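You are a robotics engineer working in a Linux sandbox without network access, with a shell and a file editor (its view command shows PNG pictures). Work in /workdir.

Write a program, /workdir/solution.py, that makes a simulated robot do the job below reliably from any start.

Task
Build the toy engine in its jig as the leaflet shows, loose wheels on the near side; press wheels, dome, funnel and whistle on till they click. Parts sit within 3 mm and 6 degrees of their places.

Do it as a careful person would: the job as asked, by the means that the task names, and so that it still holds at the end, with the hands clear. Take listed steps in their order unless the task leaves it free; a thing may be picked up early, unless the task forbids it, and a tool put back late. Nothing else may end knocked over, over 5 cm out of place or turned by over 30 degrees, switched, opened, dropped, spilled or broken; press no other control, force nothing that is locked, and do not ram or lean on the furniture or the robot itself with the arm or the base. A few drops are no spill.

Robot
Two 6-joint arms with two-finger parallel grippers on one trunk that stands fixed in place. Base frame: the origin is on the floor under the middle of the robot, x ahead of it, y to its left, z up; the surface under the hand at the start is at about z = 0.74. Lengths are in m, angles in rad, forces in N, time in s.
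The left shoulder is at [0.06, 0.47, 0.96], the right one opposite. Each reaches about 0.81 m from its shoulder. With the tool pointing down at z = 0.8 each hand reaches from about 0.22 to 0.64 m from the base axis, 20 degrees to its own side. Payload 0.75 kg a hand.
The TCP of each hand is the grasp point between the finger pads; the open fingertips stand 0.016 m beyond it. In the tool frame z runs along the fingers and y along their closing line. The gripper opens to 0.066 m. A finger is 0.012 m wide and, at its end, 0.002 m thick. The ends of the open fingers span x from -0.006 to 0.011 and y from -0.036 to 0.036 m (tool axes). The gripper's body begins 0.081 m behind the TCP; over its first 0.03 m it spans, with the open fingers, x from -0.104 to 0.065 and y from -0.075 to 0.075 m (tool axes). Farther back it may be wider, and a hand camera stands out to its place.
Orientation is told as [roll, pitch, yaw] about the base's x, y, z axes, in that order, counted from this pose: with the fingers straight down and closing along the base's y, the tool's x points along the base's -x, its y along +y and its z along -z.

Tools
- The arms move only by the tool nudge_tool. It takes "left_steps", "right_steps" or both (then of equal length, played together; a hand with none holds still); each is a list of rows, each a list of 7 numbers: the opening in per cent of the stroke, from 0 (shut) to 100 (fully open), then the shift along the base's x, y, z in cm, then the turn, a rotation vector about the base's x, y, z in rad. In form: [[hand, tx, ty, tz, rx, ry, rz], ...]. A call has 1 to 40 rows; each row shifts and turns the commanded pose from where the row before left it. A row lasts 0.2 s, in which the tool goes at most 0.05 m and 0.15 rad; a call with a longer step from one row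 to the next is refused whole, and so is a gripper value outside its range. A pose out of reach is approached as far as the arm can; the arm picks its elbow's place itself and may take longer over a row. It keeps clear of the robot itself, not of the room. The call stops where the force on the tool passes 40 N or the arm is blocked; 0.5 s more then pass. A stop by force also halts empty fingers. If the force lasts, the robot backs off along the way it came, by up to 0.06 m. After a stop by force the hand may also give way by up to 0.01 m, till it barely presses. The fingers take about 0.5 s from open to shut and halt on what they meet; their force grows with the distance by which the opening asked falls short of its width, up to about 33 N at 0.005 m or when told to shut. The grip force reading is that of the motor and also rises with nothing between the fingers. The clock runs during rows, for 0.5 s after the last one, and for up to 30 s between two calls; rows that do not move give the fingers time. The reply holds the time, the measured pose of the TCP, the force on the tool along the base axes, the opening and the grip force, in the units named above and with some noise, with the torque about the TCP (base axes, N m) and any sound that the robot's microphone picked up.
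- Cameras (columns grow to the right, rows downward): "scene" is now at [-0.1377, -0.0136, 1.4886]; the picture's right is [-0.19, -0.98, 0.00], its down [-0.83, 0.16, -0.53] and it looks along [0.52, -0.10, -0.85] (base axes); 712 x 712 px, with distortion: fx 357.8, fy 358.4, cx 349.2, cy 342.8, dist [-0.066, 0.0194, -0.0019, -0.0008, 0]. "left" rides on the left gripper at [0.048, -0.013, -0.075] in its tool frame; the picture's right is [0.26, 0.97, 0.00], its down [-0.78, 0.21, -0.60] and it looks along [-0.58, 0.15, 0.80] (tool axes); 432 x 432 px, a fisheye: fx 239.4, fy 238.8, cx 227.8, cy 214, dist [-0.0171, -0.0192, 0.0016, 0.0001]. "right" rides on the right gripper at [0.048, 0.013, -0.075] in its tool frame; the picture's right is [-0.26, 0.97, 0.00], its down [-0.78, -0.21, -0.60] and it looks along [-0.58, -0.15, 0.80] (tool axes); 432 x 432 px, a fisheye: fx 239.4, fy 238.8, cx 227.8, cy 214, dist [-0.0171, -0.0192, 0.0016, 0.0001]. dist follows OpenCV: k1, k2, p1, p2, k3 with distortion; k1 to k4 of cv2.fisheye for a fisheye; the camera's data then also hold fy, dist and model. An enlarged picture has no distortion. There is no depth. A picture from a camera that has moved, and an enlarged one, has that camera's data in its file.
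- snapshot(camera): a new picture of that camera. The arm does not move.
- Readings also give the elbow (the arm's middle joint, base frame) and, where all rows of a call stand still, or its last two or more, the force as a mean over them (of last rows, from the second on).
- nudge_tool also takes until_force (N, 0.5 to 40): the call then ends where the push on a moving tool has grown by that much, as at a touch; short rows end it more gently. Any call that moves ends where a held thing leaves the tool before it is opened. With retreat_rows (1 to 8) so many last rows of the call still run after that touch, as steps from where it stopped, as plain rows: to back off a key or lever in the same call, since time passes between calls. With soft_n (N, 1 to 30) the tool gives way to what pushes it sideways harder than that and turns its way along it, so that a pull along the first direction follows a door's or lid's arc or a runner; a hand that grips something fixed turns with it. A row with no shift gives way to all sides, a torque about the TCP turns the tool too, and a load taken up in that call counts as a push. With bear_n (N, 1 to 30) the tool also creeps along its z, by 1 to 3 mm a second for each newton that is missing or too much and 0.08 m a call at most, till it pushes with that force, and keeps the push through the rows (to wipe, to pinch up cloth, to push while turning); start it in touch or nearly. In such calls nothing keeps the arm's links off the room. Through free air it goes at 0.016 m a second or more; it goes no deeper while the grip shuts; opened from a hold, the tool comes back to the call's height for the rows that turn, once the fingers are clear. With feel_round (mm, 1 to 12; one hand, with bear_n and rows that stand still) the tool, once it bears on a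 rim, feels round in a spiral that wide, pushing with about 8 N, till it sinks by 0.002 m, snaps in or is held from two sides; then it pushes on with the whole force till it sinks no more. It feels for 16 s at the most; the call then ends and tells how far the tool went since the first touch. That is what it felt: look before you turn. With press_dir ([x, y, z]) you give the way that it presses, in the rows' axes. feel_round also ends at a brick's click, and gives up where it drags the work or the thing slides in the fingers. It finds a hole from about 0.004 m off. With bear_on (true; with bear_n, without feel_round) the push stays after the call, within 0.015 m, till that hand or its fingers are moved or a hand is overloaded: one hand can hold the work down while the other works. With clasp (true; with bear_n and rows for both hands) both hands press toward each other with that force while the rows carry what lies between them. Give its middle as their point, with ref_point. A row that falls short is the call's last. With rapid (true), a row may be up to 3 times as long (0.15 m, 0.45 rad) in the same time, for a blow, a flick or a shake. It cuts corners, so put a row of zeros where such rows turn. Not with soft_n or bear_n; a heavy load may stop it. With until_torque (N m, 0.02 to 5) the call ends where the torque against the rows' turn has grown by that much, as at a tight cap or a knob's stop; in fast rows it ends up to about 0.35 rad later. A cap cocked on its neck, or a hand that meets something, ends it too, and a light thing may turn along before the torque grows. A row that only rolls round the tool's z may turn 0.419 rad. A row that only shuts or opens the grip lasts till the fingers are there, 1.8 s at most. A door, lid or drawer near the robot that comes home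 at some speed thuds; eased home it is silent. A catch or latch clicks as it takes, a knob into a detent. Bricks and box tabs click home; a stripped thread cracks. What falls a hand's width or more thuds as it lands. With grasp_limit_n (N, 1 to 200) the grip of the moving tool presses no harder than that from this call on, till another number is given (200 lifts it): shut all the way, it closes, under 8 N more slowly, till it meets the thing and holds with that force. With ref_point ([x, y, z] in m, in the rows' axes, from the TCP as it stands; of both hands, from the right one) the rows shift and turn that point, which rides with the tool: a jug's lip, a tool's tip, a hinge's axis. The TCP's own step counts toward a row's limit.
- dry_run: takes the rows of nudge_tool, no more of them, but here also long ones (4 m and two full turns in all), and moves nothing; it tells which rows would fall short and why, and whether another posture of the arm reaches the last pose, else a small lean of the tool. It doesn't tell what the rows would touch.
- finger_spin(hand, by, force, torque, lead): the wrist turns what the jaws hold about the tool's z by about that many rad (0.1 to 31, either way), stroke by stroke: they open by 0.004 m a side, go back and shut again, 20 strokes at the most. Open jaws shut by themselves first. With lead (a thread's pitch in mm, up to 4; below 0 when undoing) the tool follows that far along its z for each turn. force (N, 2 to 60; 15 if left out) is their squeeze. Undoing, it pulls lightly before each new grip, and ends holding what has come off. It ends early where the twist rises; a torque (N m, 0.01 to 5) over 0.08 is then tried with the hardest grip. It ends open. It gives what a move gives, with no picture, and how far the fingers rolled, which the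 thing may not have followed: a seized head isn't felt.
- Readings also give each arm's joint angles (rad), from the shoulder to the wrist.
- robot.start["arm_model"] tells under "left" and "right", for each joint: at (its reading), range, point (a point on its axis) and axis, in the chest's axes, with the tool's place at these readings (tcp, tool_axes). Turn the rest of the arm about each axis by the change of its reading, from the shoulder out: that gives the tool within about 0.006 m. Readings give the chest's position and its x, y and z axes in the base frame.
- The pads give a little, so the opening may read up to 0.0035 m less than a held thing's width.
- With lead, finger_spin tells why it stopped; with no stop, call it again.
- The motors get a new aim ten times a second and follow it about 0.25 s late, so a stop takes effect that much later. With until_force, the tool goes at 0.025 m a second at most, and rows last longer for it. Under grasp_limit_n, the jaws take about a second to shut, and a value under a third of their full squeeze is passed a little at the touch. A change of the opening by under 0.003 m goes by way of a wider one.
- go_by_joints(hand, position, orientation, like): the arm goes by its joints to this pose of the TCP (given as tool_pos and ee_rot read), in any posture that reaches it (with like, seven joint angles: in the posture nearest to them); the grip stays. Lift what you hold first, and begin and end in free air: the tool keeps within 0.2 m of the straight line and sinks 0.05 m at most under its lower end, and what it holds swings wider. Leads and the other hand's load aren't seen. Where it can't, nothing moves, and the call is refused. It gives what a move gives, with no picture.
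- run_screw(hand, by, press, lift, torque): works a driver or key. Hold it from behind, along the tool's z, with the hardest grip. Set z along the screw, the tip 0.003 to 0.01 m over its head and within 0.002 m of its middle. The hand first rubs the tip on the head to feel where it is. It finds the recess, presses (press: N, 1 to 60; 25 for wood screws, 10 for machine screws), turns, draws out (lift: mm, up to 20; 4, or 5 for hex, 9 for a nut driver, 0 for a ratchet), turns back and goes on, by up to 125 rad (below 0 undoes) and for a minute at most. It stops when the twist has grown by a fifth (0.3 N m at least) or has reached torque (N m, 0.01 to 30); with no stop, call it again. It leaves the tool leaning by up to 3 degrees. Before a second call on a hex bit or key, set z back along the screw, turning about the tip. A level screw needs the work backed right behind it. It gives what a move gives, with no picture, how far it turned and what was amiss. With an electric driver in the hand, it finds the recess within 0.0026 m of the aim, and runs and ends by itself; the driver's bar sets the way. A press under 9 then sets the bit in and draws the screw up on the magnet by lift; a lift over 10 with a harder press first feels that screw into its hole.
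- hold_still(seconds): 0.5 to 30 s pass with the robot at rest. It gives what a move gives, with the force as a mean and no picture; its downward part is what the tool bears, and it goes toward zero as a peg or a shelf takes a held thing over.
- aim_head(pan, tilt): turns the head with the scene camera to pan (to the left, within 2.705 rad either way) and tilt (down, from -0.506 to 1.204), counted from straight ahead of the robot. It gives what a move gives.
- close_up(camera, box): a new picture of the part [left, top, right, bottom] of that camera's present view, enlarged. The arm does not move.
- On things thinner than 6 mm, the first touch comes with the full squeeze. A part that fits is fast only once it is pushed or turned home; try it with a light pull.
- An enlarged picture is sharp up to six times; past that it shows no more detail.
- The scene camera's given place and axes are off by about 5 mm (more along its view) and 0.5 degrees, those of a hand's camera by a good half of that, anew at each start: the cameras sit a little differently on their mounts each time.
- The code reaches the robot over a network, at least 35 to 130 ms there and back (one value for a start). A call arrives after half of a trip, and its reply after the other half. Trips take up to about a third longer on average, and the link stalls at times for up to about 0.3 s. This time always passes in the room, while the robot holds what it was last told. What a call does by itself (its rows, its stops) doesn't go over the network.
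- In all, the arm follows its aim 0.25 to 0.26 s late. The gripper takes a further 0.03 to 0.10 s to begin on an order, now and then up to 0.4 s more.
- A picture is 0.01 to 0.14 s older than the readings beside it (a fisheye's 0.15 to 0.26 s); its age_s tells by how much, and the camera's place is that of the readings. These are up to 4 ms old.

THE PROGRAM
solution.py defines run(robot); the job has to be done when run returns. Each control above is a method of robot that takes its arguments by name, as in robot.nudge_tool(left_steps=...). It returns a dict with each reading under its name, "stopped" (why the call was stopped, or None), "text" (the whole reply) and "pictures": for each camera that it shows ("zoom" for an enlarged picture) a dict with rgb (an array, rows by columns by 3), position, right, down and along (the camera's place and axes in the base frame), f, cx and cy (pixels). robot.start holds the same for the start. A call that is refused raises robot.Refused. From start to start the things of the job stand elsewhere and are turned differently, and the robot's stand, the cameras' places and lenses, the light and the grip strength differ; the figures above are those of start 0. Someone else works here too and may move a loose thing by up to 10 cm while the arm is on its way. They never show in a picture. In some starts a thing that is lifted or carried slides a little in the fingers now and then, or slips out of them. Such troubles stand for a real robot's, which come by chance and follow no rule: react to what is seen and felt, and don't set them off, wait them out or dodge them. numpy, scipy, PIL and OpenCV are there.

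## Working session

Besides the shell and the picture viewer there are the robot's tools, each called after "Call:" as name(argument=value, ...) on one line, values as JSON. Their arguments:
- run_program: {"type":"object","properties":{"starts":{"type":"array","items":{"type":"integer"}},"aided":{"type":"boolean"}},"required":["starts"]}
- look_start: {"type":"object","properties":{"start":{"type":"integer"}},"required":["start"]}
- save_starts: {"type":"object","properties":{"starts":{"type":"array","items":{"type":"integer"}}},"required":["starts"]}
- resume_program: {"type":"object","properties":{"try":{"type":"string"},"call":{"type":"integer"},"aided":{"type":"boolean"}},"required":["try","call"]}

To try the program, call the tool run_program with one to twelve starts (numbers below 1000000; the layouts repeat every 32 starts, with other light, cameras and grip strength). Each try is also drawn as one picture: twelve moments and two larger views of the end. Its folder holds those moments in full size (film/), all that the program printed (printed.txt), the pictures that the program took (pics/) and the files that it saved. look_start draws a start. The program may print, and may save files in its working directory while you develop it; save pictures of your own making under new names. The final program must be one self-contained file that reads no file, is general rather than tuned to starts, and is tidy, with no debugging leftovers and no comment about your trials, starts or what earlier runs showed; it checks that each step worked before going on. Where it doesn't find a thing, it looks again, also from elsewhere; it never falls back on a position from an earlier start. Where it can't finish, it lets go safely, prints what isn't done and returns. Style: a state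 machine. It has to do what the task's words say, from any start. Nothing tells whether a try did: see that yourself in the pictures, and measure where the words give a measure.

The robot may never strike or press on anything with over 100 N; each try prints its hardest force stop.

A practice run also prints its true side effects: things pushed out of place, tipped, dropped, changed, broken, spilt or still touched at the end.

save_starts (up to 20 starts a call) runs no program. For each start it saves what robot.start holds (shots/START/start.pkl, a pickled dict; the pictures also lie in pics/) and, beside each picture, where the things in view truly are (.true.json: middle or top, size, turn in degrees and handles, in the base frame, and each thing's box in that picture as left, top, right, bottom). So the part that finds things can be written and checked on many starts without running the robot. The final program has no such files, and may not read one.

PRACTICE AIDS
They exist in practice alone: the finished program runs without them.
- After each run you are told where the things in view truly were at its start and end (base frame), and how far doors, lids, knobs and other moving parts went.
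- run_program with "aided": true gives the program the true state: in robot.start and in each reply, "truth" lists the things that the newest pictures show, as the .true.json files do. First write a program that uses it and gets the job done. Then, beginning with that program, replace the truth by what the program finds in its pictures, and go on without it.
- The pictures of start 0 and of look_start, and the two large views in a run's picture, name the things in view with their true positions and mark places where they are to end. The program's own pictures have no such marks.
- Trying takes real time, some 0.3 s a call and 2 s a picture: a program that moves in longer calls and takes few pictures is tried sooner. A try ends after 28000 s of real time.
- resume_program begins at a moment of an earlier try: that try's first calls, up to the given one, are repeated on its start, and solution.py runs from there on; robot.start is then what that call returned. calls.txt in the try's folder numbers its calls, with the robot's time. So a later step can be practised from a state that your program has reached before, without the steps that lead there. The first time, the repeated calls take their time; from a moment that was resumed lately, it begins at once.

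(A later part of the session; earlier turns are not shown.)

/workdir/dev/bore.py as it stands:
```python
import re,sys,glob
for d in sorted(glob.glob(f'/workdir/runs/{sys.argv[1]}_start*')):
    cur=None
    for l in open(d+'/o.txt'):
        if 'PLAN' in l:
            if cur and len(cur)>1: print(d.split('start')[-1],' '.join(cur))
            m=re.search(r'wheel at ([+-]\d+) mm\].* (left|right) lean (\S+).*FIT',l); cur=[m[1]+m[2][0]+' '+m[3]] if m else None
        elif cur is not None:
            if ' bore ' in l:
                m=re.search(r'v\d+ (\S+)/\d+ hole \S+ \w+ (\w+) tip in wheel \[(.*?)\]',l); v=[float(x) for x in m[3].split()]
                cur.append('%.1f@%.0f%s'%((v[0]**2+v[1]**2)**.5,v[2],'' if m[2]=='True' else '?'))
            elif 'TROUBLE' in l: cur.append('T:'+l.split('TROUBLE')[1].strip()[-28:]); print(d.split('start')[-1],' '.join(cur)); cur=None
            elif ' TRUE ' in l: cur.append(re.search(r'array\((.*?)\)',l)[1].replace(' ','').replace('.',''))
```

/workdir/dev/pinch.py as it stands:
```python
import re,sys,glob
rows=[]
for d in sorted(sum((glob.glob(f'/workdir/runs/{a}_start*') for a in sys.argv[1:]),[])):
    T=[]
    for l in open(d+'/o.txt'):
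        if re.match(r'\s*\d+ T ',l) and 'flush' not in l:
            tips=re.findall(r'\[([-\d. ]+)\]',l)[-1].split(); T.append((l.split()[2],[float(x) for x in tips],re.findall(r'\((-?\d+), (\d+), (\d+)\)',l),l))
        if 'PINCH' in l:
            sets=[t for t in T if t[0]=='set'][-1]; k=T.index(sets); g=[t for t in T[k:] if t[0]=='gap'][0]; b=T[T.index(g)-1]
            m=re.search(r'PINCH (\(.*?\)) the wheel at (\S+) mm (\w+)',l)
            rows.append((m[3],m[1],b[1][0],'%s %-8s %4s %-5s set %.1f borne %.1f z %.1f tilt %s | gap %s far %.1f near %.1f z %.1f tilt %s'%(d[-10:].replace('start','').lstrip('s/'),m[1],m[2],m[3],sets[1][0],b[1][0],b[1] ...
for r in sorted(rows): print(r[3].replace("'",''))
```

```bash
cd /workdir; python3 dev/bore.py 054; sed -i 's/PINCH (\\(.\*?\\)) the wheel/PINCH (\\(.*?\\)) the wheel/' dev/pinch.py; python3 dev/pinch.py 054
```

```text
0 +0r 36>55 0.9@-10 0.4@-7 0.3@-3 0.4@2? 0.2@3? 0.2@7 0.2@8 [2,-4,0]
0 +52r 30>61 1.3@-10 0.6@-6 1.9@-4 0.7@-1 1.0@2? 0.2@4? 0.4@7? 0.4@7 [1,-4,0]
0 -52r 36>65 0.4@-10 0.9@-7 1.1@-3 0.9@-3 0.6@-2 0.6@1? 0.8@4? 0.4@6 0.4@9 [1,-4,0] T:heel at +52 mm does not show
0 +52r 36>55 0.4@-10? 0.9@-6? 1.4@-3? 0.3@-1? T:heel at +52 mm does not show
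0 +52r 54>55 1.0@-10 0.5@-7 0.4@-2 0.6@2? 0.5@4? 0.8@7? 0.2@9 [0,-5,0]
1 +0l 36>54 0.6@-10 0.5@-6 0.6@-3 0.6@2? 0.3@4? 0.1@7 0.1@9 [-1,-1,-1]
1 +52l 36>55 0.5@-10 0.4@-6 0.9@-4 0.6@-3 0.1@3? 0.6@5? 0.4@8 [-3,1,-1]
1 -52r 36>55 0.8@-10 1.1@-6 0.5@-3? 0.1@2? 0.6@5? 0.3@8 [-2,0,0] T:el at +0 mm does not go home
10 +0l 36>59 0.6@-9 0.2@-6 0.4@-2 0.6@3? 0.6@4? 0.2@7? 0.1@9 [-1,-6,0]
10 +52l 36>55 1.7@-10 1.7@-7 1.4@-2 1.0@-2 0.5@-2 0.7@2? 0.1@4? 0.5@6? 0.1@9 [-1,-6,0]
10 -52r 36>54 0.2@-10 1.3@-6 0.5@-3 1.3@3? 1.2@5? 0.3@8 [-1,-6,0]
11 +0l 36>55 0.9@-10 2.4@-6 1.0@-3 0.9@-3 1.0@-2 1.5@-2 1.3@-2 0.5@-2 0.3@2? 0.9@5? 0.3@8 [-7,-3,0]
11 +52l 36>54 0.9@-11 1.0@-7 0.6@-3 0.3@2? 0.5@4? 0.4@7 0.2@9 [-6,-2,-1]
11 -52l 36>55 0.5@-10 1.4@-6 0.8@-3 0.6@-2? 0.9@2? 0.9@5? 0.4@7? 0.1@8 [-6,-1,-1]
13 +0l 36>54 0.6@-9 1.2@-6 0.8@-2 0.4@-2 0.4@2? 0.3@4? 0.2@7 0.2@9 [-3,3,0]
13 +52r 36>55 1.1@-9 1.1@-5 1.3@-3 1.2@-2 1.7@-2 0.8@-2 0.6@2? 0.6@4? 0.4@7 0.3@9 [-3,3,-1]
13 -52r 36>54 0.2@-10 0.5@-7 0.4@-2 0.4@2? 0.4@4? 0.1@7 [-3,2,0]
14 +0l 36>59 0.6@-10 0.3@-6 1.0@-3 0.4@-3 0.4@2? 0.4@4 0.6@6? 0.4@9 [-9,9,0]
14 +52l 36>54 1.2@-11 1.6@-7 1.2@-3 0.4@-3 0.3@2? 0.3@4? 0.2@7? [-9,8,0]
14 -52r 30>60 0.9@-11 0.7@-7 0.9@-4 0.6@-2 0.4@2? 0.4@4? 0.5@8 [-9,7,0]
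15 +0l 36>54 0.5@-9 0.8@-6 1.0@-2 0.5@-2 0.3@2? 0.7@3? 0.5@6? 0.3@9 [-5,1,-1]
15 +52l 36>55 0.7@-10 0.4@-7 1.1@-3 1.0@-3 0.2@-2? 0.9@2? 0.8@4? 0.6@7? [-2,-0,-1]
15 -52l 36>54 0.5@-9 0.5@-6 0.3@-3 1.0@7 [-5,-0,-1] T:heel at -52 mm does not show
15 -52r 36>55 0.5@-10? 1.2@-6? 1.5@-2? 0.4@-2? T:heel at -52 mm does not show
15 -52r 54>55 1.0@-9 1.1@-6 1.3@-2 1.1@-2? 0.2@-2? 1.0@2? 0.1@4? 0.2@6? 0.1@9 [-3,-1,0]
2 +0l 36>55 0.0@-11 1.1@-7 0.7@-3 0.4@-3 0.4@3? 0.6@5? 0.4@7 [-1,-3,0]
2 +52l 36>54 0.7@-10 0.3@-6 0.2@-3 0.9@2? 0.8@4? 0.4@7? 0.1@9 [-2,-3,0]
2 -52l 36>55 0.6@-9 0.9@-6 0.6@-3 0.6@3? 0.3@4? 0.5@7? 0.4@10 [-2,-4,0]
4 +0r 36>55 0.6@-11 0.3@-7 0.3@-4 0.1@-2 0.6@3? 0.4@5? 0.3@9 [-6,2,0]
4 +52l 36>59 1.7@-10 1.1@-6 0.2@-3 0.8@3? 0.4@5? 0.3@7? [-8,1,-1]
4 -52r 36>54 0.4@-12 0.5@-8 0.5@-4 0.5@-3 0.8@3? 0.6@5? 0.4@9 [-7,2,-1]
7 +0l 36>55 0.3@-10 0.7@-6 0.8@-3 1.1@-3 1.0@-2 0.3@-2 0.6@3? 0.3@4? 0.2@7 0.2@10 [6,2,0]
7 +52l 36>54 0.4@-10 0.5@-7 0.8@-4 1.1@-1 1.3@-1 1.5@-3 0.9@-2 1.2@2? 0.3@5? 0.4@6? 0.2@9 [6,1,0]
7 -52l 36>59 0.4@-10? 0.7@-7? 0.9@-2? 0.4@-2? T:heel at -52 mm does not show
7 -52l 36>59 0.9@-9 0.7@-7 0.7@-3 0.4@-3 0.9@2? 0.4@4? 0.2@7? 0.2@8 [5,0,0]
8 +0l 36>54 0.4@-10 1.0@-6 0.5@-4 1.7@-2 0.9@-2 1.2@-3 0.4@-2 1.2@2? 0.6@4? 0.6@7? 0.2@9 [-3,3,-1]
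8 +52l 36>55 0.7@-10 0.6@-7 0.3@-2 0.3@2? 0.5@4? 0.5@6? 0.2@8 [-3,3,0]
8 -52r 36>54 0.9@-11 0.2@-8 0.2@-4 1.4@-2 0.5@-2 0.7@2? 0.6@5? 0.1@8? [-4,3,-2] T:hing holds the right hand up
8 -52r 36>54 T:he wheel is not where it was
8 -52r 36>54 T:he wheel is not where it was
9 +0r 36>55 2.1@-9 1.0@-6 0.7@-3 0.6@-3 0.7@2? 0.7@5? 0.7@7? 0.4@10 [1,10,-1]
9 +52l 36>55 0.9@-10 0.3@-6 0.6@-3 1.1@2? 0.1@4? 0.9@6? 0.1@9 [2,9,0]
9 -52r 36>54 1.4@-10 0.4@-6 0.3@-2 0.8@2? 0.6@4? 0.2@7 0.0@8 [1,8,0] T:heel at +52 mm does not show
9 +52r 36>59 1.1@-10? 0.6@-5? 0.4@-3? 0.4@-3? T:heel at +52 mm does not show
9 +52r 54>59 0.9@-9 1.2@-5 0.7@-2 1.2@1? 0.7@4? 0.4@6? 0.4@9 [2,10,0] T:heel at +52 mm does not show
9 +52r 36>59 1.5@-10? 0.6@-6? 0.8@-2? 0.4@-2? T:heel at +52 mm does not show
9 +52r 36>59 0.6@-9 0.9@-6 0.8@-3 0.7@-2 0.9@3? 0.5@5? 0.4@8 [2,9,0]
054_0 ()        +52 False set 23.8 borne 21.4 z 53.3 tilt 89 | gap 60.1 far 20.7 near -35.5 z 32.1 tilt [89, 89]
054_9 ()        +52 False set 23.5 borne 22.0 z 49.0 tilt 90 | gap 60.3 far 22.7 near -33.6 z 22.5 tilt [90, 94]
54_15 ()        -52 False set 21.0 borne 23.3 z 42.6 tilt 90 | gap 60.3 far 23.6 near -33.1 z 19.9 tilt [90, 94]
054_9 ()        +52 False set 23.2 borne 23.7 z 53.3 tilt 87 | gap 59.4 far 21.3 near -33.9 z 27.1 tilt [90, 90]
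054_1 ()         +0 False set 29.0 borne 30.3 z 54.6 tilt 86 | gap 65.9 far 30.4 near -31.5 z 33.1 tilt [86, 90]
054_1 ()         +0 False set 28.2 borne 30.5 z 55.1 tilt 86 | gap 65.9 far 30.4 near -31.7 z 34.2 tilt [86, 90]
054_2 ()        +52 True  set 22.3 borne 21.4 z 54.7 tilt 90 | gap 60.5 far 21.0 near -35.7 z 34.1 tilt [90, 90]
054_9 ()        +52 True  set 23.1 borne 22.3 z 54.1 tilt 89 | gap 61.6 far 21.9 near -35.9 z 32.7 tilt [90, 90]
054_0 ()        -52 True  set 23.1 borne 22.6 z 54.0 tilt 90 | gap 61.2 far 21.6 near -35.8 z 32.8 tilt [90, 90]
054_2 ()        -52 True  set 22.8 borne 22.7 z 54.2 tilt 88 | gap 61.7 far 22.7 near -34.9 z 32.2 tilt [88, 88]
054_7 ()        +52 True  set 22.3 borne 22.8 z 53.6 tilt 88 | gap 61.1 far 21.8 near -35.6 z 33.2 tilt [90, 90]
54_10 ()        -52 True  set 22.9 borne 23.1 z 54.2 tilt 89 | gap 62.1 far 22.9 near -35.3 z 32.7 tilt [90, 90]
54_13 ()        -52 True  set 23.7 borne 23.1 z 53.9 tilt 88 | gap 60.4 far 21.8 near -34.9 z 32.9 tilt [90, 90]
54_15 ()        -52 True  set 24.6 borne 23.4 z 53.7 tilt 89 | gap 61.4 far 22.8 near -35.1 z 33.2 tilt [90, 90]
54_11 ()        +52 True  set 24.5 borne 23.6 z 54.7 tilt 90 | gap 63.1 far 23.5 near -35.9 z 33.6 tilt [90, 90]
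054_2 ()         +0 True  set 24.0 borne 23.8 z 54.6 tilt 88 | gap 62.2 far 22.7 near -35.7 z 33.6 tilt [90, 90]
054_4 ()        +52 True  set 24.0 borne 23.8 z 54.3 tilt 87 | gap 62.3 far 22.6 near -35.4 z 31.6 tilt [90, 90]
054_7 ()        -52 True  set 23.5 borne 23.8 z 53.8 tilt 89 | gap 61.8 far 22.9 near -35.5 z 34.0 tilt [90, 90]
54_14 ()         +0 True  set 23.0 borne 23.8 z 53.5 tilt 88 | gap 63.0 far 23.0 near -35.6 z 30.6 tilt [89, 89]
54_15 ()        +52 True  set 23.5 borne 24.0 z 55.1 tilt 89 | gap 63.1 far 23.7 near -35.3 z 33.1 tilt [90, 90]
054_4 ()        -52 True  set 23.1 borne 24.1 z 54.4 tilt 87 | gap 63.4 far 23.8 near -35.5 z 32.2 tilt [88, 88]
54_13 ()         +0 True  set 22.2 borne 24.2 z 53.6 tilt 87 | gap 62.4 far 23.3 near -34.8 z 31.3 tilt [90, 90]
054_0 ()         +0 True  set 23.6 borne 24.4 z 53.7 tilt 87 | gap 62.4 far 22.9 near -35.5 z 31.9 tilt [89, 89]
54_11 ()         +0 True  set 23.7 borne 24.5 z 54.4 tilt 90 | gap 65.0 far 24.5 near -35.8 z 30.2 tilt [90, 90]
054_8 ()         +0 True  set 23.3 borne 24.7 z 53.5 tilt 86 | gap 63.2 far 24.5 near -34.7 z 31.5 tilt [86, 86]
54_14 ()        +52 True  set 24.0 borne 24.8 z 53.1 tilt 87 | gap 63.2 far 24.1 near -35.4 z 32.1 tilt [88, 88]
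054_7 ()         +0 True  set 23.4 borne 25.0 z 53.5 tilt 87 | gap 64.1 far 24.2 near -35.4 z 30.0 tilt [88, 88]
54_10 ()         +0 True  set 23.4 borne 25.1 z 53.7 tilt 86 | gap 63.6 far 24.8 near -34.7 z 31.7 tilt [87, 87]
054_0 ()        +52 True  set 23.2 borne 25.2 z 53.3 tilt 87 | gap 64.2 far 25.0 near -34.8 z 30.2 tilt [88, 92]
054_9 ()         +0 True  set 23.7 borne 25.4 z 54.0 tilt 87 | gap 64.1 far 24.7 near -34.8 z 30.3 tilt [88, 88]
054_9 ()        -52 True  set 23.5 borne 25.4 z 53.7 tilt 87 | gap 63.8 far 25.3 near -34.7 z 32.3 tilt [88, 88]
54_13 ()        +52 True  set 22.6 borne 25.7 z 52.8 tilt 85 | gap 64.3 far 25.5 near -34.4 z 29.6 tilt [86, 86]
54_14 ()        -52 True  set 24.0 borne 25.7 z 53.0 tilt 86 | gap 64.2 far 25.5 near -34.6 z 30.2 tilt [87, 87]
054_4 ()         +0 True  set 23.2 borne 25.9 z 54.1 tilt 86 | gap 64.6 far 26.0 near -34.6 z 32.1 tilt [86, 86]
054_8 ()        +52 True  set 23.0 borne 25.9 z 52.9 tilt 85 | gap 64.1 far 25.5 near -34.5 z 30.4 tilt [86, 86]
54_11 ()        -52 True  set 23.0 borne 26.1 z 53.7 tilt 85 | gap 64.9 far 26.1 near -34.9 z 31.6 tilt [85, 85]
54_10 ()        +52 True  set 23.7 borne 26.3 z 53.5 tilt 86 | gap 64.6 far 26.0 near -34.6 z 30.9 tilt [86, 86]
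54_15 ()         +0 True  set 23.4 borne 27.1 z 53.5 tilt 85 | gap 65.3 far 26.9 near -34.1 z 30.4 tilt [85, 85]
```

```bash
cd /workdir; awk '$1>=870 && $1<=1400' runs/054_start0/o.txt | grep -v ' engine v\| adv \| gap \[\|  bear' | sed 's/  */ /g; s/\[ /[/g' | cut -c1-170 | head -150
```

```text
 872 locate wheel v139 0.88/57 True [-1.7 -0.4 0.1 0. 0. 0. ]
 877 settle n 5 [0.4 0.1 0.6 0.4 -5.4 3.9]
 877 T set [22.5 57.3 -39.6 35.7] [(0, 773, 90), (-29, 773, 90)]
 882 settle n 6 [-0.2 0.1 0.7 2.5 -4.8 3.4]
 882 T set [23.1 54.8 -39. 33.1] [(0, 773, 90), (-29, 773, 90)]
 883 T [-1. 0. -2.] [22.4 54.3 -39.7 32.7] [(0, 773, 90), (-29, 773, 90)]
 884 T [-1. 0. -5.] [22.5 54.1 -39.6 32.2] [(0, 773, 90), (-29, 773, 90)]
 886 T [-3. 0. -8.] [22.4 54.2 -39.7 32.3] [(0, 773, 90), (-29, 772, 90)]
 887 T [-3. 0. -12.] [22.5 54.3 -39.5 32.1] [(0, 773, 90), (-29, 773, 90)]
 888 T [-3. 0. -16.] [22.6 54. -39.3 31.6] [(0, 773, 90), (-29, 773, 90)]
 890 #647 nudge_tool heard: snap
 890 gap 58.3 -> 61.2
 890 T gap 61.2 [21.6 54. -35.8 32.8] [(0, 773, 90), (-27, 773, 90)]
 890 squeeze True
 891 AX #648 81/0/90 81/0/90 80/0/90 ['pinch', 'pinch', 'bear']
 891 T [0. 0. 0.] [21.6 55. -33.5 34.4] [(2, 773, 90), (-25, 773, 90)]
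 893 gap 66.0 -> 65.5
 893 T gap 65.5 [24.8 56.5 -36.5 33.5] [(2, 773, 90), (-25, 773, 90)]
 894 PINCH () the wheel at -52 mm True [(2, 773, 90), (-25, 773, 90)]
 894 PRESS call 650 real 777
 894 T before flush [(2, 773, 90), (-27, 772, 90)]
 906 settle n 3 [-0.8 0.4 1.6 -4.6 -1.1 5.3]
 906 T set [47.8 46. 47.8 46. ] [(2, 773, 90), (-27, 772, 90)]
 911 AX #664 79/0/90 81/0/90 80/0/90 ['push_flush', 'poke', 'advance']
 912 AX #665 78/0/90 80/0/90 80/0/90 ['push_flush', 'poke', 'advance']
 913 AX #666 78/1/93 80/1/92 80/1/92 ['push_flush', 'poke', 'advance']
 913 AX #667 78/1/94 80/1/94 80/1/94 ['push_flush', 'poke', 'advance']
 913 poke the axle at +52 mm right 13 -3.8
 915 AX #668 78/0/90 81/0/90 80/0/90 ['push_flush', 'push_flush', 'bear']
 915 T [0. 0. 0.] [32.7 51. 32.7 51. ] [(-1, 773, 90), (-30, 772, 90)]
 917 T after flush [(-1, 773, 90), (-30, 772, 90)]
 924 settle n 1 [0.2 0.9 -0.3 -3.7 4.2 -1.9]
 924 T set [20.9 83.1 -41.3 60.9] [(-1, 773, 90), (-30, 772, 90)]
 930 locate wheel v141 0.88/65 True [-1.2 -0.4 -0.2 0. 0. 0. ]
 934 settle n 4 [0.4 0.2 0.2 -0.9 4. -1.3]
 934 T set [23.1 57.7 -39.1 35.5] [(-1, 773, 90), (-30, 772, 90)]
 935 settle n 1 [-0.3 -0. -0.4 2.5 2.3 -0.1]
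 935 T set [23.8 55.8 -38.4 33.7] [(-1, 773, 90), (-30, 772, 90)]
 936 AX #687 78/0/90 80/0/90 80/0/90 ['pinch', 'squeeze', 'bear']
 936 T [-2. 0. -2.] [20.8 55. -41.7 33.1] [(-1, 773, 90), (-30, 773, 90)]
 937 T [0. 0. -5.] [20.5 54.9 -41.8 32.7] [(-1, 773, 90), (-30, 772, 90)]
 938 T [-0. 1. -8.] [20.5 54.5 -41.8 32.2] [(-1, 773, 90), (-30, 772, 90)]
 940 AX #690 78/0/89 80/0/90 80/0/90 ['pinch', 'squeeze', 'bear']
 940 T [0. 1. -12.] [20.9 53.5 -41.3 30.9] [(-1, 773, 89), (-30, 773, 89)]
 941 T [-1. 1. -16.] [21.4 53.3 -40.8 30.5] [(-1, 773, 89), (-30, 773, 89)]
 943 AX #692 79/0/89 80/0/90 80/0/90 ['pinch', 'squeeze', 'set_gap']
 943 gap 58.7 -> 60.1
 943 T gap 60.1 [20.7 53.3 -35.5 32.1] [(0, 773, 89), (-29, 774, 89)]
 944 AX #693 81/0/90 80/0/90 80/0/90 ['pinch', 'squeeze', 'bear']
 944 T [0. 1. -16.] [21.1 52.3 -34.4 31.1] [(2, 773, 90), (-27, 773, 90)]
 945 gap 58.7 -> 59.5
 945 T gap 59.5 [21. 52.2 -34.6 31. ] [(2, 773, 90), (-27, 773, 90)]
 947 AX #695 84/0/90 80/0/90 80/0/90 ['pinch', 'squeeze', 'bear']
 947 T [2. 2. -21.] [22.6 45.3 -33.3 24.2] [(5, 773, 90), (-27, 773, 93)]
 948 gap 58.7 -> 59.7
 948 T gap 59.7 [22.5 45. -33.3 23.9] [(5, 773, 90), (-27, 773, 93)]
 949 AX #697 - 80/0/91 80/0/91 ['pinch', 'squeeze', 'bear']
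 949 T [2. 2. -21.] [24.7 36.9 -31.1 16.2] [(-37, 761, 113)]
 949 squeeze False
 951 AX #698 - 80/0/90 80/0/90 ['pinch', 'pinch', 'bear']
 951 T [0. 0. 0.] [25. 38.2 -30.1 17.7] [(-35, 761, 109)]
 952 gap 66.0 -> 65.9
 952 T gap 65.9 [28.2 39.9 -33.5 16.8] [(-37, 761, 114)]
 954 PINCH () the wheel at +52 mm False []
 954 PRESS call 700 real 821
 954 T before flush []
 964 settle n 1 [-0.7 1.2 -0.1 0.1 2. -1.6]
 964 T set [47.8 47.8 47.7 47.8] []
 969 poke the axle at +52 mm right 12 -4.7
 971 T [0. 0. 0.] [32.5 46.7 32.4 46.7] []
 972 T after flush []
 979 settle n 0 [0.5 -0.3 -1.7 -1.8 11.4 -1.4]
 979 T set [20.7 84.6 -41.6 61.8] []
 985 locate wheel v143 0.21/55 False [0. 0. 0. 0. 0. 0.]
 985 TROUBLE the wheel at +52 mm does not show
 985 RECOVER call 726 real 839
 987 SURVEY call 727 real 840
 995 locate wheel v145 0.15/98 False [0. 0. 0. 0. 0. 0.]
 995 locate wheel v145 0.23/104 False [0. 0. 0. 0. 0. 0.]
1013 locate wheel v147 0.12/101 False [0. 0. 0. 0. 0. 0.]
1013 locate wheel v147 0.21/101 False [0. 0. 0. 0. 0. 0.]
1013 examine the wheel at +52 mm False
1032 axle v149 0.11/108 False tip [-34. 52. 33.] tilt 0.0
1051 axle v151 0.13/61 False tip [-34. 52. 33.] tilt 0.0
1051 examine the axle at +52 mm False
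1059 survey missing [] fallen []
1059 PLAN s762 [the axle at +52 mm] axle at [549. -150.] right lean 45>45 w 8.0 cost 1.1+1.2 FIT 1s
1059 PICK call 762 real 907
1080 locate axle v159 0.94/40 True [-0.4 0.2 -0.9 0. 0. 0. ]
1083 locate axle v160 0.97/52 True [-0.2 0.1 -0.3 0. 0. 0. ]
1084 settle n 0 [1.3 -0. 0.9 0.9 -3. 0.2]
1085 settle n 1 [-0.4 0.2 -0.1 -0.3 -1.9 1.5]
1087 gap 0.0 -> 6.2
1088 FIT call 773 real 921
1090 held v162 0.85 n 275 0.85 [-0.1 -0.6 0.1 8.7 3.5 4.6] gap 6.2
1101 held v164 0.84 0.84 0.85 n 273 0.84 [0.1 -0.3 0.1 3.6 1. 2.3] gap 6.2
1104 held v166 0.79 0.80 0.80 n 279 0.79 [-0. -0.3 0. 3.8 0.5 1.6] gap 6.2
1106 settle n 0 [0.1 0.2 -0.2 -1.8 -0.2 -0.8]
1112 AX #793 81/25/90 80/0/90 80/0/90 ['fit', 'lower', 'advance']
1113 AX #794 81/16/90 80/0/90 80/0/90 ['fit', 'lower', 'advance']
1113 AX #795 81/13/90 80/0/90 80/0/90 ['fit', 'lower', 'advance']
1113 settle n 0 [0.1 0.5 -0.1 4.7 -5.6 -5.4]
1114 AX #796 82/11/90 80/0/90 80/0/90 ['fit', 'lower', 'advance']
1115 AX #797 82/10/91 80/0/90 80/0/90 ['fit', 'lower', 'advance']
1117 AX #799 82/7/91 80/0/90 80/0/90 ['fit', 'lower', 'advance']
1118 AX #800 81/6/91 80/0/90 80/0/90 ['fit', 'lower', 'advance']
1118 AX #801 81/3/91 80/0/90 80/0/90 ['fit', 'lower', 'advance']
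1119 AX #802 80/0/89 80/0/90 80/0/90 ['rest_axle', 'rest_axle', 'glide']
1122 AX #805 79/0/89 80/0/90 80/0/90 ['rest_axle', 'rest_axle', 'advance']
1123 AX #806 78/0/89 80/0/90 80/0/90 ['rest_axle', 'rest_axle', 'advance']
1124 RELEASE r 7 [-1.5 -0.7 1.4] lag [-3.2 -0.1 -0.1] 78/0/89 80/0/90 80/0/90
1126 gap 24.9 -> 24.3
1127 INSPECT call 810 real 959
1127 TRUE the axle at +52 mm [(array([0., -5., 0.]), 89, -88.0)]
1128 axle v167 0.75/108 True tip [-34.6 51. 34.3] tilt 2.1
1128 PLAN s812 [the wheel at +52 mm] wheel at [427. -152.] right lean 36>55 w 44.0 cost 1.3+2.6 FIT 1s
1128 PICK call 812 real 961
1140 locate wheel v168 0.96/58 True [-0.5 0. -0.7 0. 0. 0. ]
1143 locate wheel v169 0.96/73 True [-0.3 -0.1 0.5 0. 0. 0. ]
1144 settle n 0 [-0.4 -1.1 -1.2 -3.4 -0.5 1.3]
1145 settle n 1 [0.1 0.4 0.3 -4.8 -0.8 0.6]
1147 gap 0.0 -> 42.9
1148 AX #824 - 80/0/90 80/0/90 ['withdraw', 'glide']
1148 FIT call 824 real 972
1150 held v170 0.94 n 75 0.94 [0.5 0.1 -0.2 -8.7 -0.5 -6.9] gap 42.9
1160 held v171 0.95 n 51 0.95 [-0.1 -0.1 0.3 1.3 -0.8 0.3] gap 42.9
1160 axle v172 0.12/382 False tip [-34.6 51. 34.3] tilt 2.1
1163 settle n 1 [0.6 0.7 -0.1 -2.3 -1.7 -1. ]
1164 bore v174 0.19/192 hole 0.91 True False tip in wheel [-0.4 -0. -9.8] in jig [-34.6 51. 34.3]
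1167 bore v176 0.19/230 hole 0.92 True False tip in wheel [0.8 -0.3 -6.5] in jig [-34.6 51. 34.3]
1169 bore v178 0.21/231 hole 0.94 True False tip in wheel [0.5 -1.3 -2.9] in jig [-34.6 51. 34.3]
1172 bore v180 0.22/213 hole 0.94 True False tip in wheel [-0.1 -0.3 -1. ] in jig [-34.6 51. 34.3]
1172 TROUBLE the axle for the wheel at +52 mm does not show
1172 RECOVER call 849 real 1001
1186 held v181 0.97 n 77 0.97 [0. -0.1 0.4 2.8 -1.5 2.2] gap 42.9
1194 gap 66.0 -> 65.9
1197 locate wheel v182 0.99/70 True [0.2 -0.9 -5.1 -0. 0. -6.5]
1197 SURVEY call 865 real 1020
1208 axle v184 0.06/92 False tip [-34.6 51. 34.3] tilt 2.1
1226 axle v186 0.18/66 False tip [-34.6 51. 34.3] tilt 2.1
1226 examine the axle at +52 mm False
1234 survey missing [] fallen [('wheel', array([659., -647., 757.]))]
1234 PLAN s886 [the axle at +52 mm] axle at [540. -142.] right lean 36>55 w 8.0 cost 0.7+1.8 FIT 2s
1234 PICK call 886 real 1055
1249 locate axle v194 0.96/76 True [-0.2 0.4 -0.4 0. 0. 0. ]
1252 locate axle v195 0.95/96 True [0.1 -0.2 0.3 0. 0. 0. ]
1253 settle n 0 [0.3 1.1 1.3 3. -4.6 -0.3]
1255 settle n 2 [-0.2 -0.7 -0.6 0. -3.3 3. ]
1257 gap 0.0 -> 6.5
1258 FIT call 898 real 1066
```

```bash
cd /workdir; f(){ awk -v a=$2 -v b=$3 '$1>=a && $1<=b' runs/054_start$1/o.txt | grep -v ' engine v\| adv \| gap [0-9]* ->\|  bear\|^ *[0-9]*   gap\| settle n' | sed 's/  */ /g; s/\[ /[/g' | cut -c1-${4:-150}; }; grep -n 'PINCH\|PRESS' runs/054_start9/o.txt | sed 's/  */ /g' | cut -c1-100; f 9 855 925; echo; f 9 1360 1420
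```

```text
285: 725 PRESS call 535 real 724
330: 793 PINCH () the wheel at +0 mm True [(3, 773, 90), (-25, 773, 90)]
331: 793 PRESS call 583 real 768
376: 854 PINCH () the wheel at -52 mm True [(2, 773, 90), (-25, 773, 90)]
377: 854 PRESS call 629 real 811
433: 912 PINCH () the wheel at +52 mm False []
434: 912 PRESS call 678 real 857
615:1350 PRESS call 1000 real 1223
671:1413 PINCH () the wheel at +52 mm False []
672:1413 PRESS call 1049 real 1270
848:1846 PRESS call 1360 real 1594
891:1901 PINCH () the wheel at +52 mm True [(3, 773, 90), (-25, 773, 90)]
 866 T set [46.8 47.6 46.8 47.6] [(4, 773, 90), (-25, 772, 90)]
 869 AX #642 31/0/90 32/0/90 31/0/90 ['push_flush', 'poke', 'advance']
 870 AX #643 30/0/90 32/0/90 31/0/90 ['push_flush', 'poke', 'advance']
 871 AX #644 29/0/90 31/0/90 31/0/90 ['push_flush', 'poke', 'advance']
 872 AX #645 28/0/90 31/0/90 30/0/90 ['push_flush', 'poke', 'advance']
 872 poke the axle at +52 mm right 12 -2.9
 873 T [0. 0. 0.] [34.7 51.2 34.7 51.2] [(0, 773, 90), (-29, 772, 90)]
 875 T after flush [(0, 773, 90), (-29, 772, 90)]
 883 T set [19.2 80.6 -43.2 58.4] [(0, 773, 90), (-29, 772, 90)]
 889 locate wheel v140 0.86/59 True [-1.6 -0.2 -0.1 0. 0. 0. ]
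 891 T set [22.8 57.3 -39.5 35. ] [(0, 773, 90), (-29, 772, 90)]
 893 T set [23.5 55.5 -39. 33.8] [(0, 773, 90), (-29, 772, 90)]
 894 T [-2. 0. -2.] [22.1 54.8 -40.3 32.8] [(0, 773, 90), (-29, 773, 90)]
 895 T [-1. 0. -5.] [20.5 54.5 -41.9 32.3] [(0, 773, 90), (-29, 773, 90)]
 897 AX #667 28/0/89 31/0/90 30/0/90 ['pinch', 'squeeze', 'bear']
 897 T [-0. 1. -8.] [20.5 54. -41.6 31.1] [(0, 773, 89), (-29, 774, 89)]
 898 AX #668 28/1/88 31/0/90 30/0/90 ['pinch', 'squeeze', 'bear']
 898 T [-0. 1. -12.] [21.3 53.3 -40.7 29.9] [(0, 774, 88), (-29, 774, 88)]
 899 AX #669 33/0/90 30/0/90 30/0/90 ['pinch', 'squeeze', 'bear']
 899 T [-1. 1. -16.] [22. 49. -39.9 25.6] [(5, 773, 90), (-25, 773, 90)]
 901 AX #670 34/0/90 30/0/90 30/0/90 ['pinch', 'squeeze', 'set_gap']
 901 T gap 60.3 [22.7 44.1 -33.6 22.5] [(6, 773, 90), (-26, 773, 94)]
 902 AX #671 35/0/90 30/0/90 30/0/90 ['pinch', 'squeeze', 'bear']
 902 T [-0. 1. -16.] [24.2 40.4 -32.7 18.2] [(7, 773, 90), (-27, 772, 102)]
 903 T gap 61.0 [24.3 39.8 -32.5 17.6] [(7, 773, 90), (-28, 772, 104)]
 905 AX #673 - 30/0/89 30/0/90 ['pinch', 'squeeze', 'bear']
 905 T [2. 2. -21.] [26.4 32.3 -29.4 10.6] [(-35, 761, 115)]
 906 T gap 59.8 [26.3 32.1 -29.4 10.4] [(-35, 761, 115)]
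 907 AX #675 - 30/0/88 30/0/90 ['pinch', 'squeeze', 'bear']
 907 T [2. 2. -21.] [27.7 29.7 -28.3 7.3] [(-36, 761, 115)]
 907 squeeze False
 909 AX #676 - 30/0/90 30/0/90 ['pinch', 'pinch', 'bear']
 909 T [0. 0. 0.] [27.8 31.4 -26.4 9.3] [(-35, 761, 112)]
 911 T gap 65.8 [30.7 32.8 -30.3 8. ] [(-36, 760, 117)]
 912 PINCH () the wheel at +52 mm False []
 912 PRESS call 678 real 857
 912 T before flush []
 924 T set [48.1 49.1 47.7 49.1] []

1364 T set [46.8 48.5 46.8 48.5] [(3, 773, 90), (-26, 773, 90)]
1368 AX #1011 30/0/90 30/0/90 30/0/90 ['push_flush', 'poke', 'advance']
1369 AX #1012 28/0/90 30/0/90 30/0/90 ['push_flush', 'poke', 'advance']
1371 AX #1015 28/1/92 30/0/92 30/0/92 ['push_flush', 'poke', 'advance']
1371 poke the axle at +52 mm right 12 -3.9
1372 AX #1016 28/0/90 30/0/90 30/0/90 ['push_flush', 'push_flush', 'bear']
1372 T [0. 0. 0.] [32.3 51.8 32.3 51.8] [(0, 773, 90), (-29, 772, 90)]
1374 T after flush [(0, 773, 90), (-29, 772, 90)]
1382 T set [20.6 82.4 -41.3 59.7] [(0, 773, 90), (-29, 772, 90)]
1388 locate wheel v223 0.82/59 True [-1.3 1. -0.2 0. 0. 0. ]
1389 T set [23.1 58.4 -39. 36.1] [(0, 773, 90), (-29, 772, 90)]
1393 T set [23.2 55. -39.1 33.4] [(0, 773, 90), (-29, 772, 90)]
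1394 T [-1. 0. -2.] [22.6 54.5 -39.6 32.5] [(0, 773, 90), (-29, 773, 90)]
1396 T [-2. 0. -5.] [21.7 54.3 -40.3 31.8] [(0, 773, 90), (-29, 773, 90)]
1397 AX #1038 28/0/89 30/0/90 30/0/90 ['pinch', 'squeeze', 'bear']
1397 T [-2. 1. -8.] [22.1 53.7 -39.7 30.6] [(0, 773, 89), (-29, 773, 91)]
1398 AX #1039 29/0/88 30/0/90 30/0/90 ['pinch', 'squeeze', 'bear']
1398 T [-2. 1. -12.] [22.9 53.6 -38.7 29.9] [(1, 773, 88), (-28, 774, 92)]
1399 AX #1040 29/1/87 30/0/90 30/0/90 ['pinch', 'squeeze', 'bear']
1399 T [-4. 1. -16.] [23.7 53.3 -37.6 28.7] [(1, 774, 87), (-28, 775, 93)]
1401 AX #1041 33/0/90 30/0/90 30/0/90 ['pinch', 'squeeze', 'set_gap']
1401 T gap 59.4 [21.3 49.1 -33.9 27.1] [(5, 773, 90), (-25, 773, 90)]
1402 AX #1042 34/0/90 30/0/90 29/0/90 ['pinch', 'squeeze', 'bear']
1402 T [-0. 1. -16.] [22.6 44.3 -33.6 21.6] [(6, 773, 90), (-26, 772, 83)]
1404 T gap 60.6 [22.7 43.7 -33.5 21.1] [(6, 773, 90), (-26, 772, 81)]
1406 AX #1044 - 30/0/90 29/0/90 ['pinch', 'squeeze', 'bear']
1406 T [2. 2. -21.] [25.4 35.6 -31.1 12.4] [(-31, 770, 67)]
1407 T gap 61.1 [25.6 34.9 -30.9 11.8] [(-31, 770, 67)]
1408 T [2. 2. -21.] [28.8 26.3 -26.9 3.3] [(-31, 764, 67)]
1408 squeeze False
1409 AX #1047 - 30/0/90 29/0/91 ['pinch', 'pinch', 'bear']
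1409 T [0. 0. 0.] [28.8 26.5 -26.5 3.2] [(-31, 764, 68)]
1412 AX #1048 - 30/0/90 29/0/90 ['pinch', 'pinch', 'set_gap']
1412 T gap 66.0 [30.5 27.5 -30.4 2. ] [(-33, 761, 64)]
1413 PINCH () the wheel at +52 mm False []
1413 PRESS call 1049 real 1270
1413 T before flush []
```

```bash
cd /workdir; f(){ awk -v a=$2 -v b=$3 '$1>=a && $1<=b' runs/054_start$1/o.txt | grep -v ' engine v\| adv \| gap [0-9]* ->\|  bear\|^ *[0-9]*   gap\| settle n' | sed 's/  */ /g; s/\[ /[/g' | cut -c1-${4:-150}; }; grep -n 'PINCH\|PRESS' runs/054_start15/o.txt | sed 's/  */ /g' | cut -c1-100 | head -6; f 15 660 715;  f 15 800 862; echo; grep -n 'PINCH\|PRESS' runs/054_start1/o.txt | sed 's/  */ /g' | cut -c1-100
```

```text
280: 642 PRESS call 496 real 670
331: 724 PINCH () the wheel at +0 mm True [(-2, 773, 90), (-30, 773, 90)]
332: 724 PRESS call 542 real 725
377: 782 PINCH () the wheel at +52 mm True [(-3, 773, 90), (-30, 773, 90)]
378: 782 PRESS call 582 real 764
439: 853 PINCH () the wheel at -52 mm False []
 667 T set [49.6 44.7 49.6 44.8] [(-1, 773, 90), (-31, 772, 90)]
 669 AX #507 81/0/91 82/0/91 81/0/91 ['push_flush', 'poke', 'advance']
 670 AX #508 81/1/92 81/1/92 81/1/92 ['push_flush', 'poke', 'advance']
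 671 AX #509 81/1/93 81/1/93 81/1/93 ['push_flush', 'poke', 'advance']
 672 AX #510 81/2/95 79/2/95 81/2/95 ['push_flush', 'poke', 'advance']
 673 AX #511 81/2/96 78/2/96 81/2/96 ['push_flush', 'poke', 'advance']
 674 AX #512 81/3/98 78/3/98 81/3/98 ['push_flush', 'poke', 'advance']
 674 AX #513 81/3/99 78/3/100 81/3/99 ['push_flush', 'poke', 'advance']
 674 poke the axle at +0 mm right 36 -3.5
 676 AX #514 81/2/96 79/2/96 81/2/96 ['push_flush', 'push_flush', 'bear']
 676 T [0. 0. 0.] [37.1 50.4 37.1 50.3] [(-4, 775, 96), (-34, 771, 96)]
 676 AX #515 82/0/90 79/0/90 82/0/90 ['push_flush', 'push_flush', 'glide']
 677 T after flush [(-4, 773, 90), (-34, 772, 90)]
 700 T set [21.7 83.6 -40. 61.3] [(-4, 773, 90), (-34, 772, 90)]
 706 locate wheel v116 0.74/58 True [-1. 0.2 0.4 0. 0. 0. ]
 708 T set [23.3 57.7 -38.4 35.6] [(-4, 773, 90), (-34, 772, 90)]
 708 T set [23.4 55.4 -38.3 33.3] [(-4, 773, 90), (-34, 772, 90)]
 710 AX #534 82/0/90 79/1/87 82/0/90 ['pinch', 'squeeze', 'bear']
 710 T [-1. -0. -2.] [25. 54.3 -37. 32. ] [(-4, 774, 87), (-33, 775, 87)]
 711 AX #535 82/0/90 79/1/86 82/0/90 ['pinch', 'squeeze', 'bear']
 711 T [-5. -0. -5.] [25.5 53.9 -36.4 31.3] [(-4, 774, 86), (-33, 776, 87)]
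 712 AX #536 82/0/90 79/1/85 82/0/90 ['pinch', 'squeeze', 'bear']
 712 T [-7. -1. -8.] [26.2 53.9 -35.7 31.2] [(-4, 774, 85), (-32, 776, 85)]
 713 AX #537 82/0/90 80/1/85 82/0/90 ['pinch', 'squeeze', 'bear']
 713 T [-9. -1. -12.] [26.2 53.9 -35.6 31. ] [(-3, 774, 85), (-32, 776, 85)]
 715 T [-9. -1. -16.] [27.1 53.5 -34.4 30. ] [(-3, 774, 85), (-31, 777, 87)]
 804 T set [50.4 47. 50.4 47. ] [(-1, 773, 90), (-33, 772, 90)]
 807 AX #596 80/0/90 79/0/90 81/0/90 ['push_flush', 'poke', 'advance']
 808 AX #597 80/0/90 79/0/90 79/0/90 ['push_flush', 'poke', 'advance']
 809 AX #598 80/0/90 79/0/90 78/0/91 ['push_flush', 'poke', 'advance']
 810 AX #599 80/0/91 79/0/91 78/1/92 ['push_flush', 'poke', 'advance']
 810 poke the axle at -52 mm right 24 -1.6
 811 AX #600 80/0/90 79/0/90 78/0/90 ['push_flush', 'push_flush', 'bear']
 811 T [0. 0. 0.] [37.1 49.2 37.1 49.1] [(-5, 773, 90), (-36, 772, 91)]
 813 T after flush [(-5, 773, 90), (-36, 772, 90)]
 821 T set [21. 83.6 -41.3 61.5] [(-5, 773, 90), (-36, 772, 90)]
 827 locate wheel v120 0.89/48 True [-3.8 -0.2 -0.1 0. 0. 0. ]
 829 T set [21.3 58. -40.9 35.6] [(-5, 773, 90), (-36, 772, 90)]
 834 T set [21. 55.3 -41.3 33.2] [(-5, 773, 90), (-36, 772, 90)]
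 835 T [-0. -0. -2.] [20.4 54.7 -41.9 32.6] [(-5, 773, 90), (-36, 773, 90)]
 836 AX #622 80/0/90 79/0/90 79/1/88 ['pinch', 'squeeze', 'bear']
 836 T [-0. -0. -5.] [21.1 53.8 -41. 31.4] [(-4, 774, 88), (-36, 775, 88)]
 838 AX #623 80/0/90 79/0/90 79/1/87 ['pinch', 'squeeze', 'bear']
 838 T [-1. -0. -8.] [21.6 53.7 -40.5 31.1] [(-4, 774, 87), (-36, 775, 87)]
 839 AX #624 80/0/90 79/0/90 80/1/85 ['pinch', 'squeeze', 'bear']
 839 T [-2. -0. -12.] [22.9 53.4 -39. 30.3] [(-3, 774, 85), (-35, 777, 85)]
 840 AX #625 80/0/90 79/0/90 84/0/90 ['pinch', 'squeeze', 'bear']
 840 T [-4. -0. -16.] [23.3 42.6 -38.8 20. ] [(1, 773, 90), (-31, 772, 92)]
 842 AX #626 80/0/90 79/0/90 85/0/90 ['pinch', 'squeeze', 'set_gap']
 842 T gap 60.3 [23.6 40.6 -33.1 19.9] [(2, 773, 90), (-31, 772, 94)]
 843 T [0. 0. -16.] [24.5 37.9 -32.1 16.9] [(2, 773, 90), (-32, 772, 102)]
 844 AX #628 80/0/90 79/0/90 86/0/88 ['pinch', 'squeeze', 'set_gap']
 844 T gap 60.4 [24.6 37.4 -32. 16.5] [(3, 773, 88), (-32, 773, 102)]
 846 AX #629 79/0/90 79/0/90 88/4/69 ['pinch', 'squeeze', 'bear']
 846 T [2. 0. -21.] [25.8 33.8 -30.4 12.8] [(5, 777, 69), (-36, 773, 112)]
 847 AX #630 79/0/90 79/0/90 88/5/69 ['pinch', 'squeeze', 'set_gap']
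 847 T gap 60.0 [25.8 33.7 -30.2 12.7] [(5, 778, 69), (-36, 773, 112)]
 848 AX #631 79/0/90 79/0/90 89/5/67 ['pinch', 'squeeze', 'bear']
 848 T [2. 0. -21.] [26.6 32.9 -29.5 11.4] [(6, 778, 67), (-36, 772, 115)]
 848 squeeze False
 850 AX #632 80/0/90 79/0/90 89/5/66 ['pinch', 'pinch', 'bear']
 850 T [0. 0. 0.] [26. 32.7 -29.6 11.3] [(6, 778, 66), (-36, 772, 114)]
 851 AX #633 80/0/90 79/0/90 - ['pinch', 'pinch', 'set_gap']
 851 T gap 66.0 [28.9 34.1 -32.5 10.5] [(18, 778, 41), (-35, 762, 108)]
 853 AX #634 79/0/90 79/0/90 - ['pinch', 'withdraw', 'glide']
 853 PINCH () the wheel at -52 mm False []
 853 PRESS call 634 real 816
 853 T before flush []

280: 771 PRESS call 538 real 775
312: 814 PINCH () the wheel at +0 mm False [(2, 773, 90), (-28, 772, 90)]
313: 814 PRESS call 565 real 801
346: 845 PINCH () the wheel at +0 mm False [(2, 773, 90), (-27, 773, 90)]
360: 882 PRESS call 619 real 864
```

```bash
cd /workdir; f(){ awk -v a=$2 -v b=$3 '$1>=a && $1<=b' runs/054_start$1/o.txt | grep -v ' adv \| gap [0-9]* ->\|  bear\|^ *[0-9]*   gap' | sed 's/  */ /g; s/\[ /[/g' | cut -c1-${4:-150}; }; f 1 765 850; grep -n 'AX #' runs/054_start1/o.txt | tail -5 | sed 's/  */ /g'
```

```text
 765 AX #532 31/0/90 32/0/90 29/0/89 ['fit', 'thread']
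 766 AX #533 31/0/90 32/0/90 30/0/90 ['fit', 'thread']
 770 INSPECT call 536 real 773
 770 TRUE the wheel at -52 mm [(array([-2., 0., 0.]), 90, -90.0)]
 771 engine v130 0.80/289 [-0.7 -0.6 0.7]
 771 locate wheel v130 0.98/59 True [1.3 -1. 0.5 0. 0. 0. ]
 771 PRESS call 538 real 775
 771 T before flush [(0, 773, 90), (-29, 772, 90)]
 771 poke the axle at +0 mm right 54 None
 771 T after flush [(0, 773, 90), (-29, 772, 90)]
 791 settle n 0 [-0.8 1.8 -1.1 5.8 4.1 2.4]
 791 T set [21.7 82.4 -40.3 60.9] [(0, 773, 90), (-29, 772, 90)]
 797 engine v131 0.81/432 [-0.5 -0.6 0.9]
 797 locate wheel v131 0.91/56 True [3. 0.1 0.2 0. 0. 0. ]
 798 settle n 1 [0.2 -0.7 0.1 1.8 -1.4 -4.1]
 798 T set [27.4 57. -34.7 35.8] [(0, 773, 90), (-29, 772, 90)]
 803 settle n 6 [-0.6 -0.1 0.1 -0.1 -3.2 -1.8]
 803 T set [28.2 54.6 -34. 33.6] [(0, 773, 90), (-29, 773, 90)]
 805 T [-9. -1. -2.] [28.2 54.1 -34. 33.1] [(0, 773, 90), (-29, 773, 90)]
 806 AX #559 31/0/90 32/0/88 30/0/90 ['pinch', 'squeeze', 'bear']
 806 T [-9. -1. -5.] [28.8 54. -33.4 32.9] [(0, 773, 88), (-29, 774, 89)]
 807 AX #560 31/0/90 32/1/87 30/0/90 ['pinch', 'squeeze', 'bear']
 807 T [-9. -2. -8.] [29. 53.7 -33.2 32.6] [(0, 774, 87), (-29, 775, 89)]
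 808 AX #561 31/0/90 32/1/86 30/0/90 ['pinch', 'squeeze', 'bear']
 808 T [-9. -3. -12.] [29.5 53.5 -32.7 32.4] [(0, 774, 86), (-29, 775, 90)]
 810 T [-9. -4. -15.] [29.8 53.4 -32.4 32.3] [(0, 774, 86), (-29, 775, 90)]
 810 squeeze False
 811 AX #563 32/0/90 34/1/86 31/0/90 ['pinch', 'pinch', 'bear']
 811 T [0. 0. 0.] [30.5 55.1 -31.6 33.7] [(2, 774, 86), (-27, 776, 90)]
 812 T gap 65.9 [30.4 55.6 -31.7 34.2] [(2, 774, 86), (-27, 776, 90)]
 814 AX #565 32/0/90 34/0/90 31/0/90 ['pinch', 'withdraw', 'glide']
 814 PINCH () the wheel at +0 mm False [(2, 773, 90), (-28, 772, 90)]
 814 PRESS call 565 real 801
 814 T before flush [(2, 773, 90), (-28, 772, 90)]
 814 poke the axle at +0 mm left 24 None
 814 T after flush [(2, 773, 90), (-28, 772, 90)]
 821 settle n 2 [-0. 0.8 1.4 -1.1 6.3 6.3]
 821 T set [21. 79.9 -41.1 58.2] [(2, 773, 90), (-28, 772, 90)]
 827 engine v132 0.78/411 [0.4 -0.5 0.5]
 827 locate wheel v132 0.98/45 True [4.1 0.2 -0.1 0. 0. 0. ]
 833 settle n 6 [0.4 0.1 1.2 -3.6 -5.4 0.9]
 833 T set [28.4 55.9 -33.9 35. ] [(2, 773, 90), (-28, 772, 90)]
 834 AX #585 32/0/90 34/1/87 31/0/90 ['pinch', 'pinch', 'settle']
 835 AX #586 32/0/90 33/0/90 31/0/90 ['pinch', 'pinch', 'settle']
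 835 settle n 3 [-0.3 -0.7 0.4 -6.5 -5.4 -0.3]
 835 T set [29. 54.3 -33.2 33.3] [(1, 773, 90), (-28, 773, 90)]
 836 AX #587 32/0/90 33/1/88 31/0/90 ['pinch', 'squeeze', 'bear']
 836 T [-9. -1. -2.] [29.6 53. -32.6 32.1] [(1, 774, 88), (-28, 774, 88)]
 838 AX #588 32/0/90 33/1/86 31/0/90 ['pinch', 'squeeze', 'bear']
 838 T [-9. -1. -5.] [30.1 52.6 -32. 31.4] [(1, 774, 86), (-28, 775, 89)]
 839 T [-9. -2. -8.] [30.5 52.5 -31.6 31.2] [(1, 774, 86), (-27, 776, 90)]
 840 T [-9. -3. -12.] [30.7 52.4 -31.3 30.9] [(1, 774, 86), (-27, 776, 90)]
 841 T [-9. -4. -15.] [30.8 52.3 -31.2 30.7] [(1, 774, 86), (-27, 776, 90)]
 841 squeeze False
 842 AX #592 32/0/90 35/1/86 32/0/90 ['pinch', 'pinch', 'bear']
 842 T [0. 0. 0.] [30.3 54.6 -31.6 32.7] [(3, 774, 86), (-27, 776, 90)]
 844 T gap 65.9 [30.4 55. -31.5 33.1] [(3, 774, 86), (-27, 776, 90)]
 845 AX #594 32/0/90 34/0/90 32/0/90 ['pinch', 'withdraw', 'glide']
 845 PINCH () the wheel at +0 mm False [(2, 773, 90), (-27, 773, 90)]
 845 TROUBLE the wheel at +0 mm does not go home
 845 RECOVER call 594 real 826
 845 SURVEY call 594 real 826
325: 835 AX #586 32/0/90 33/0/90 31/0/90 ['pinch', 'pinch', 'settle']
328: 836 AX #587 32/0/90 33/1/88 31/0/90 ['pinch', 'squeeze', 'bear']
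331: 838 AX #588 32/0/90 33/1/86 31/0/90 ['pinch', 'squeeze', 'bear']
341: 842 AX #592 32/0/90 35/1/86 32/0/90 ['pinch', 'pinch', 'bear']
345: 845 AX #594 32/0/90 34/0/90 32/0/90 ['pinch', 'withdraw', 'glide']
```

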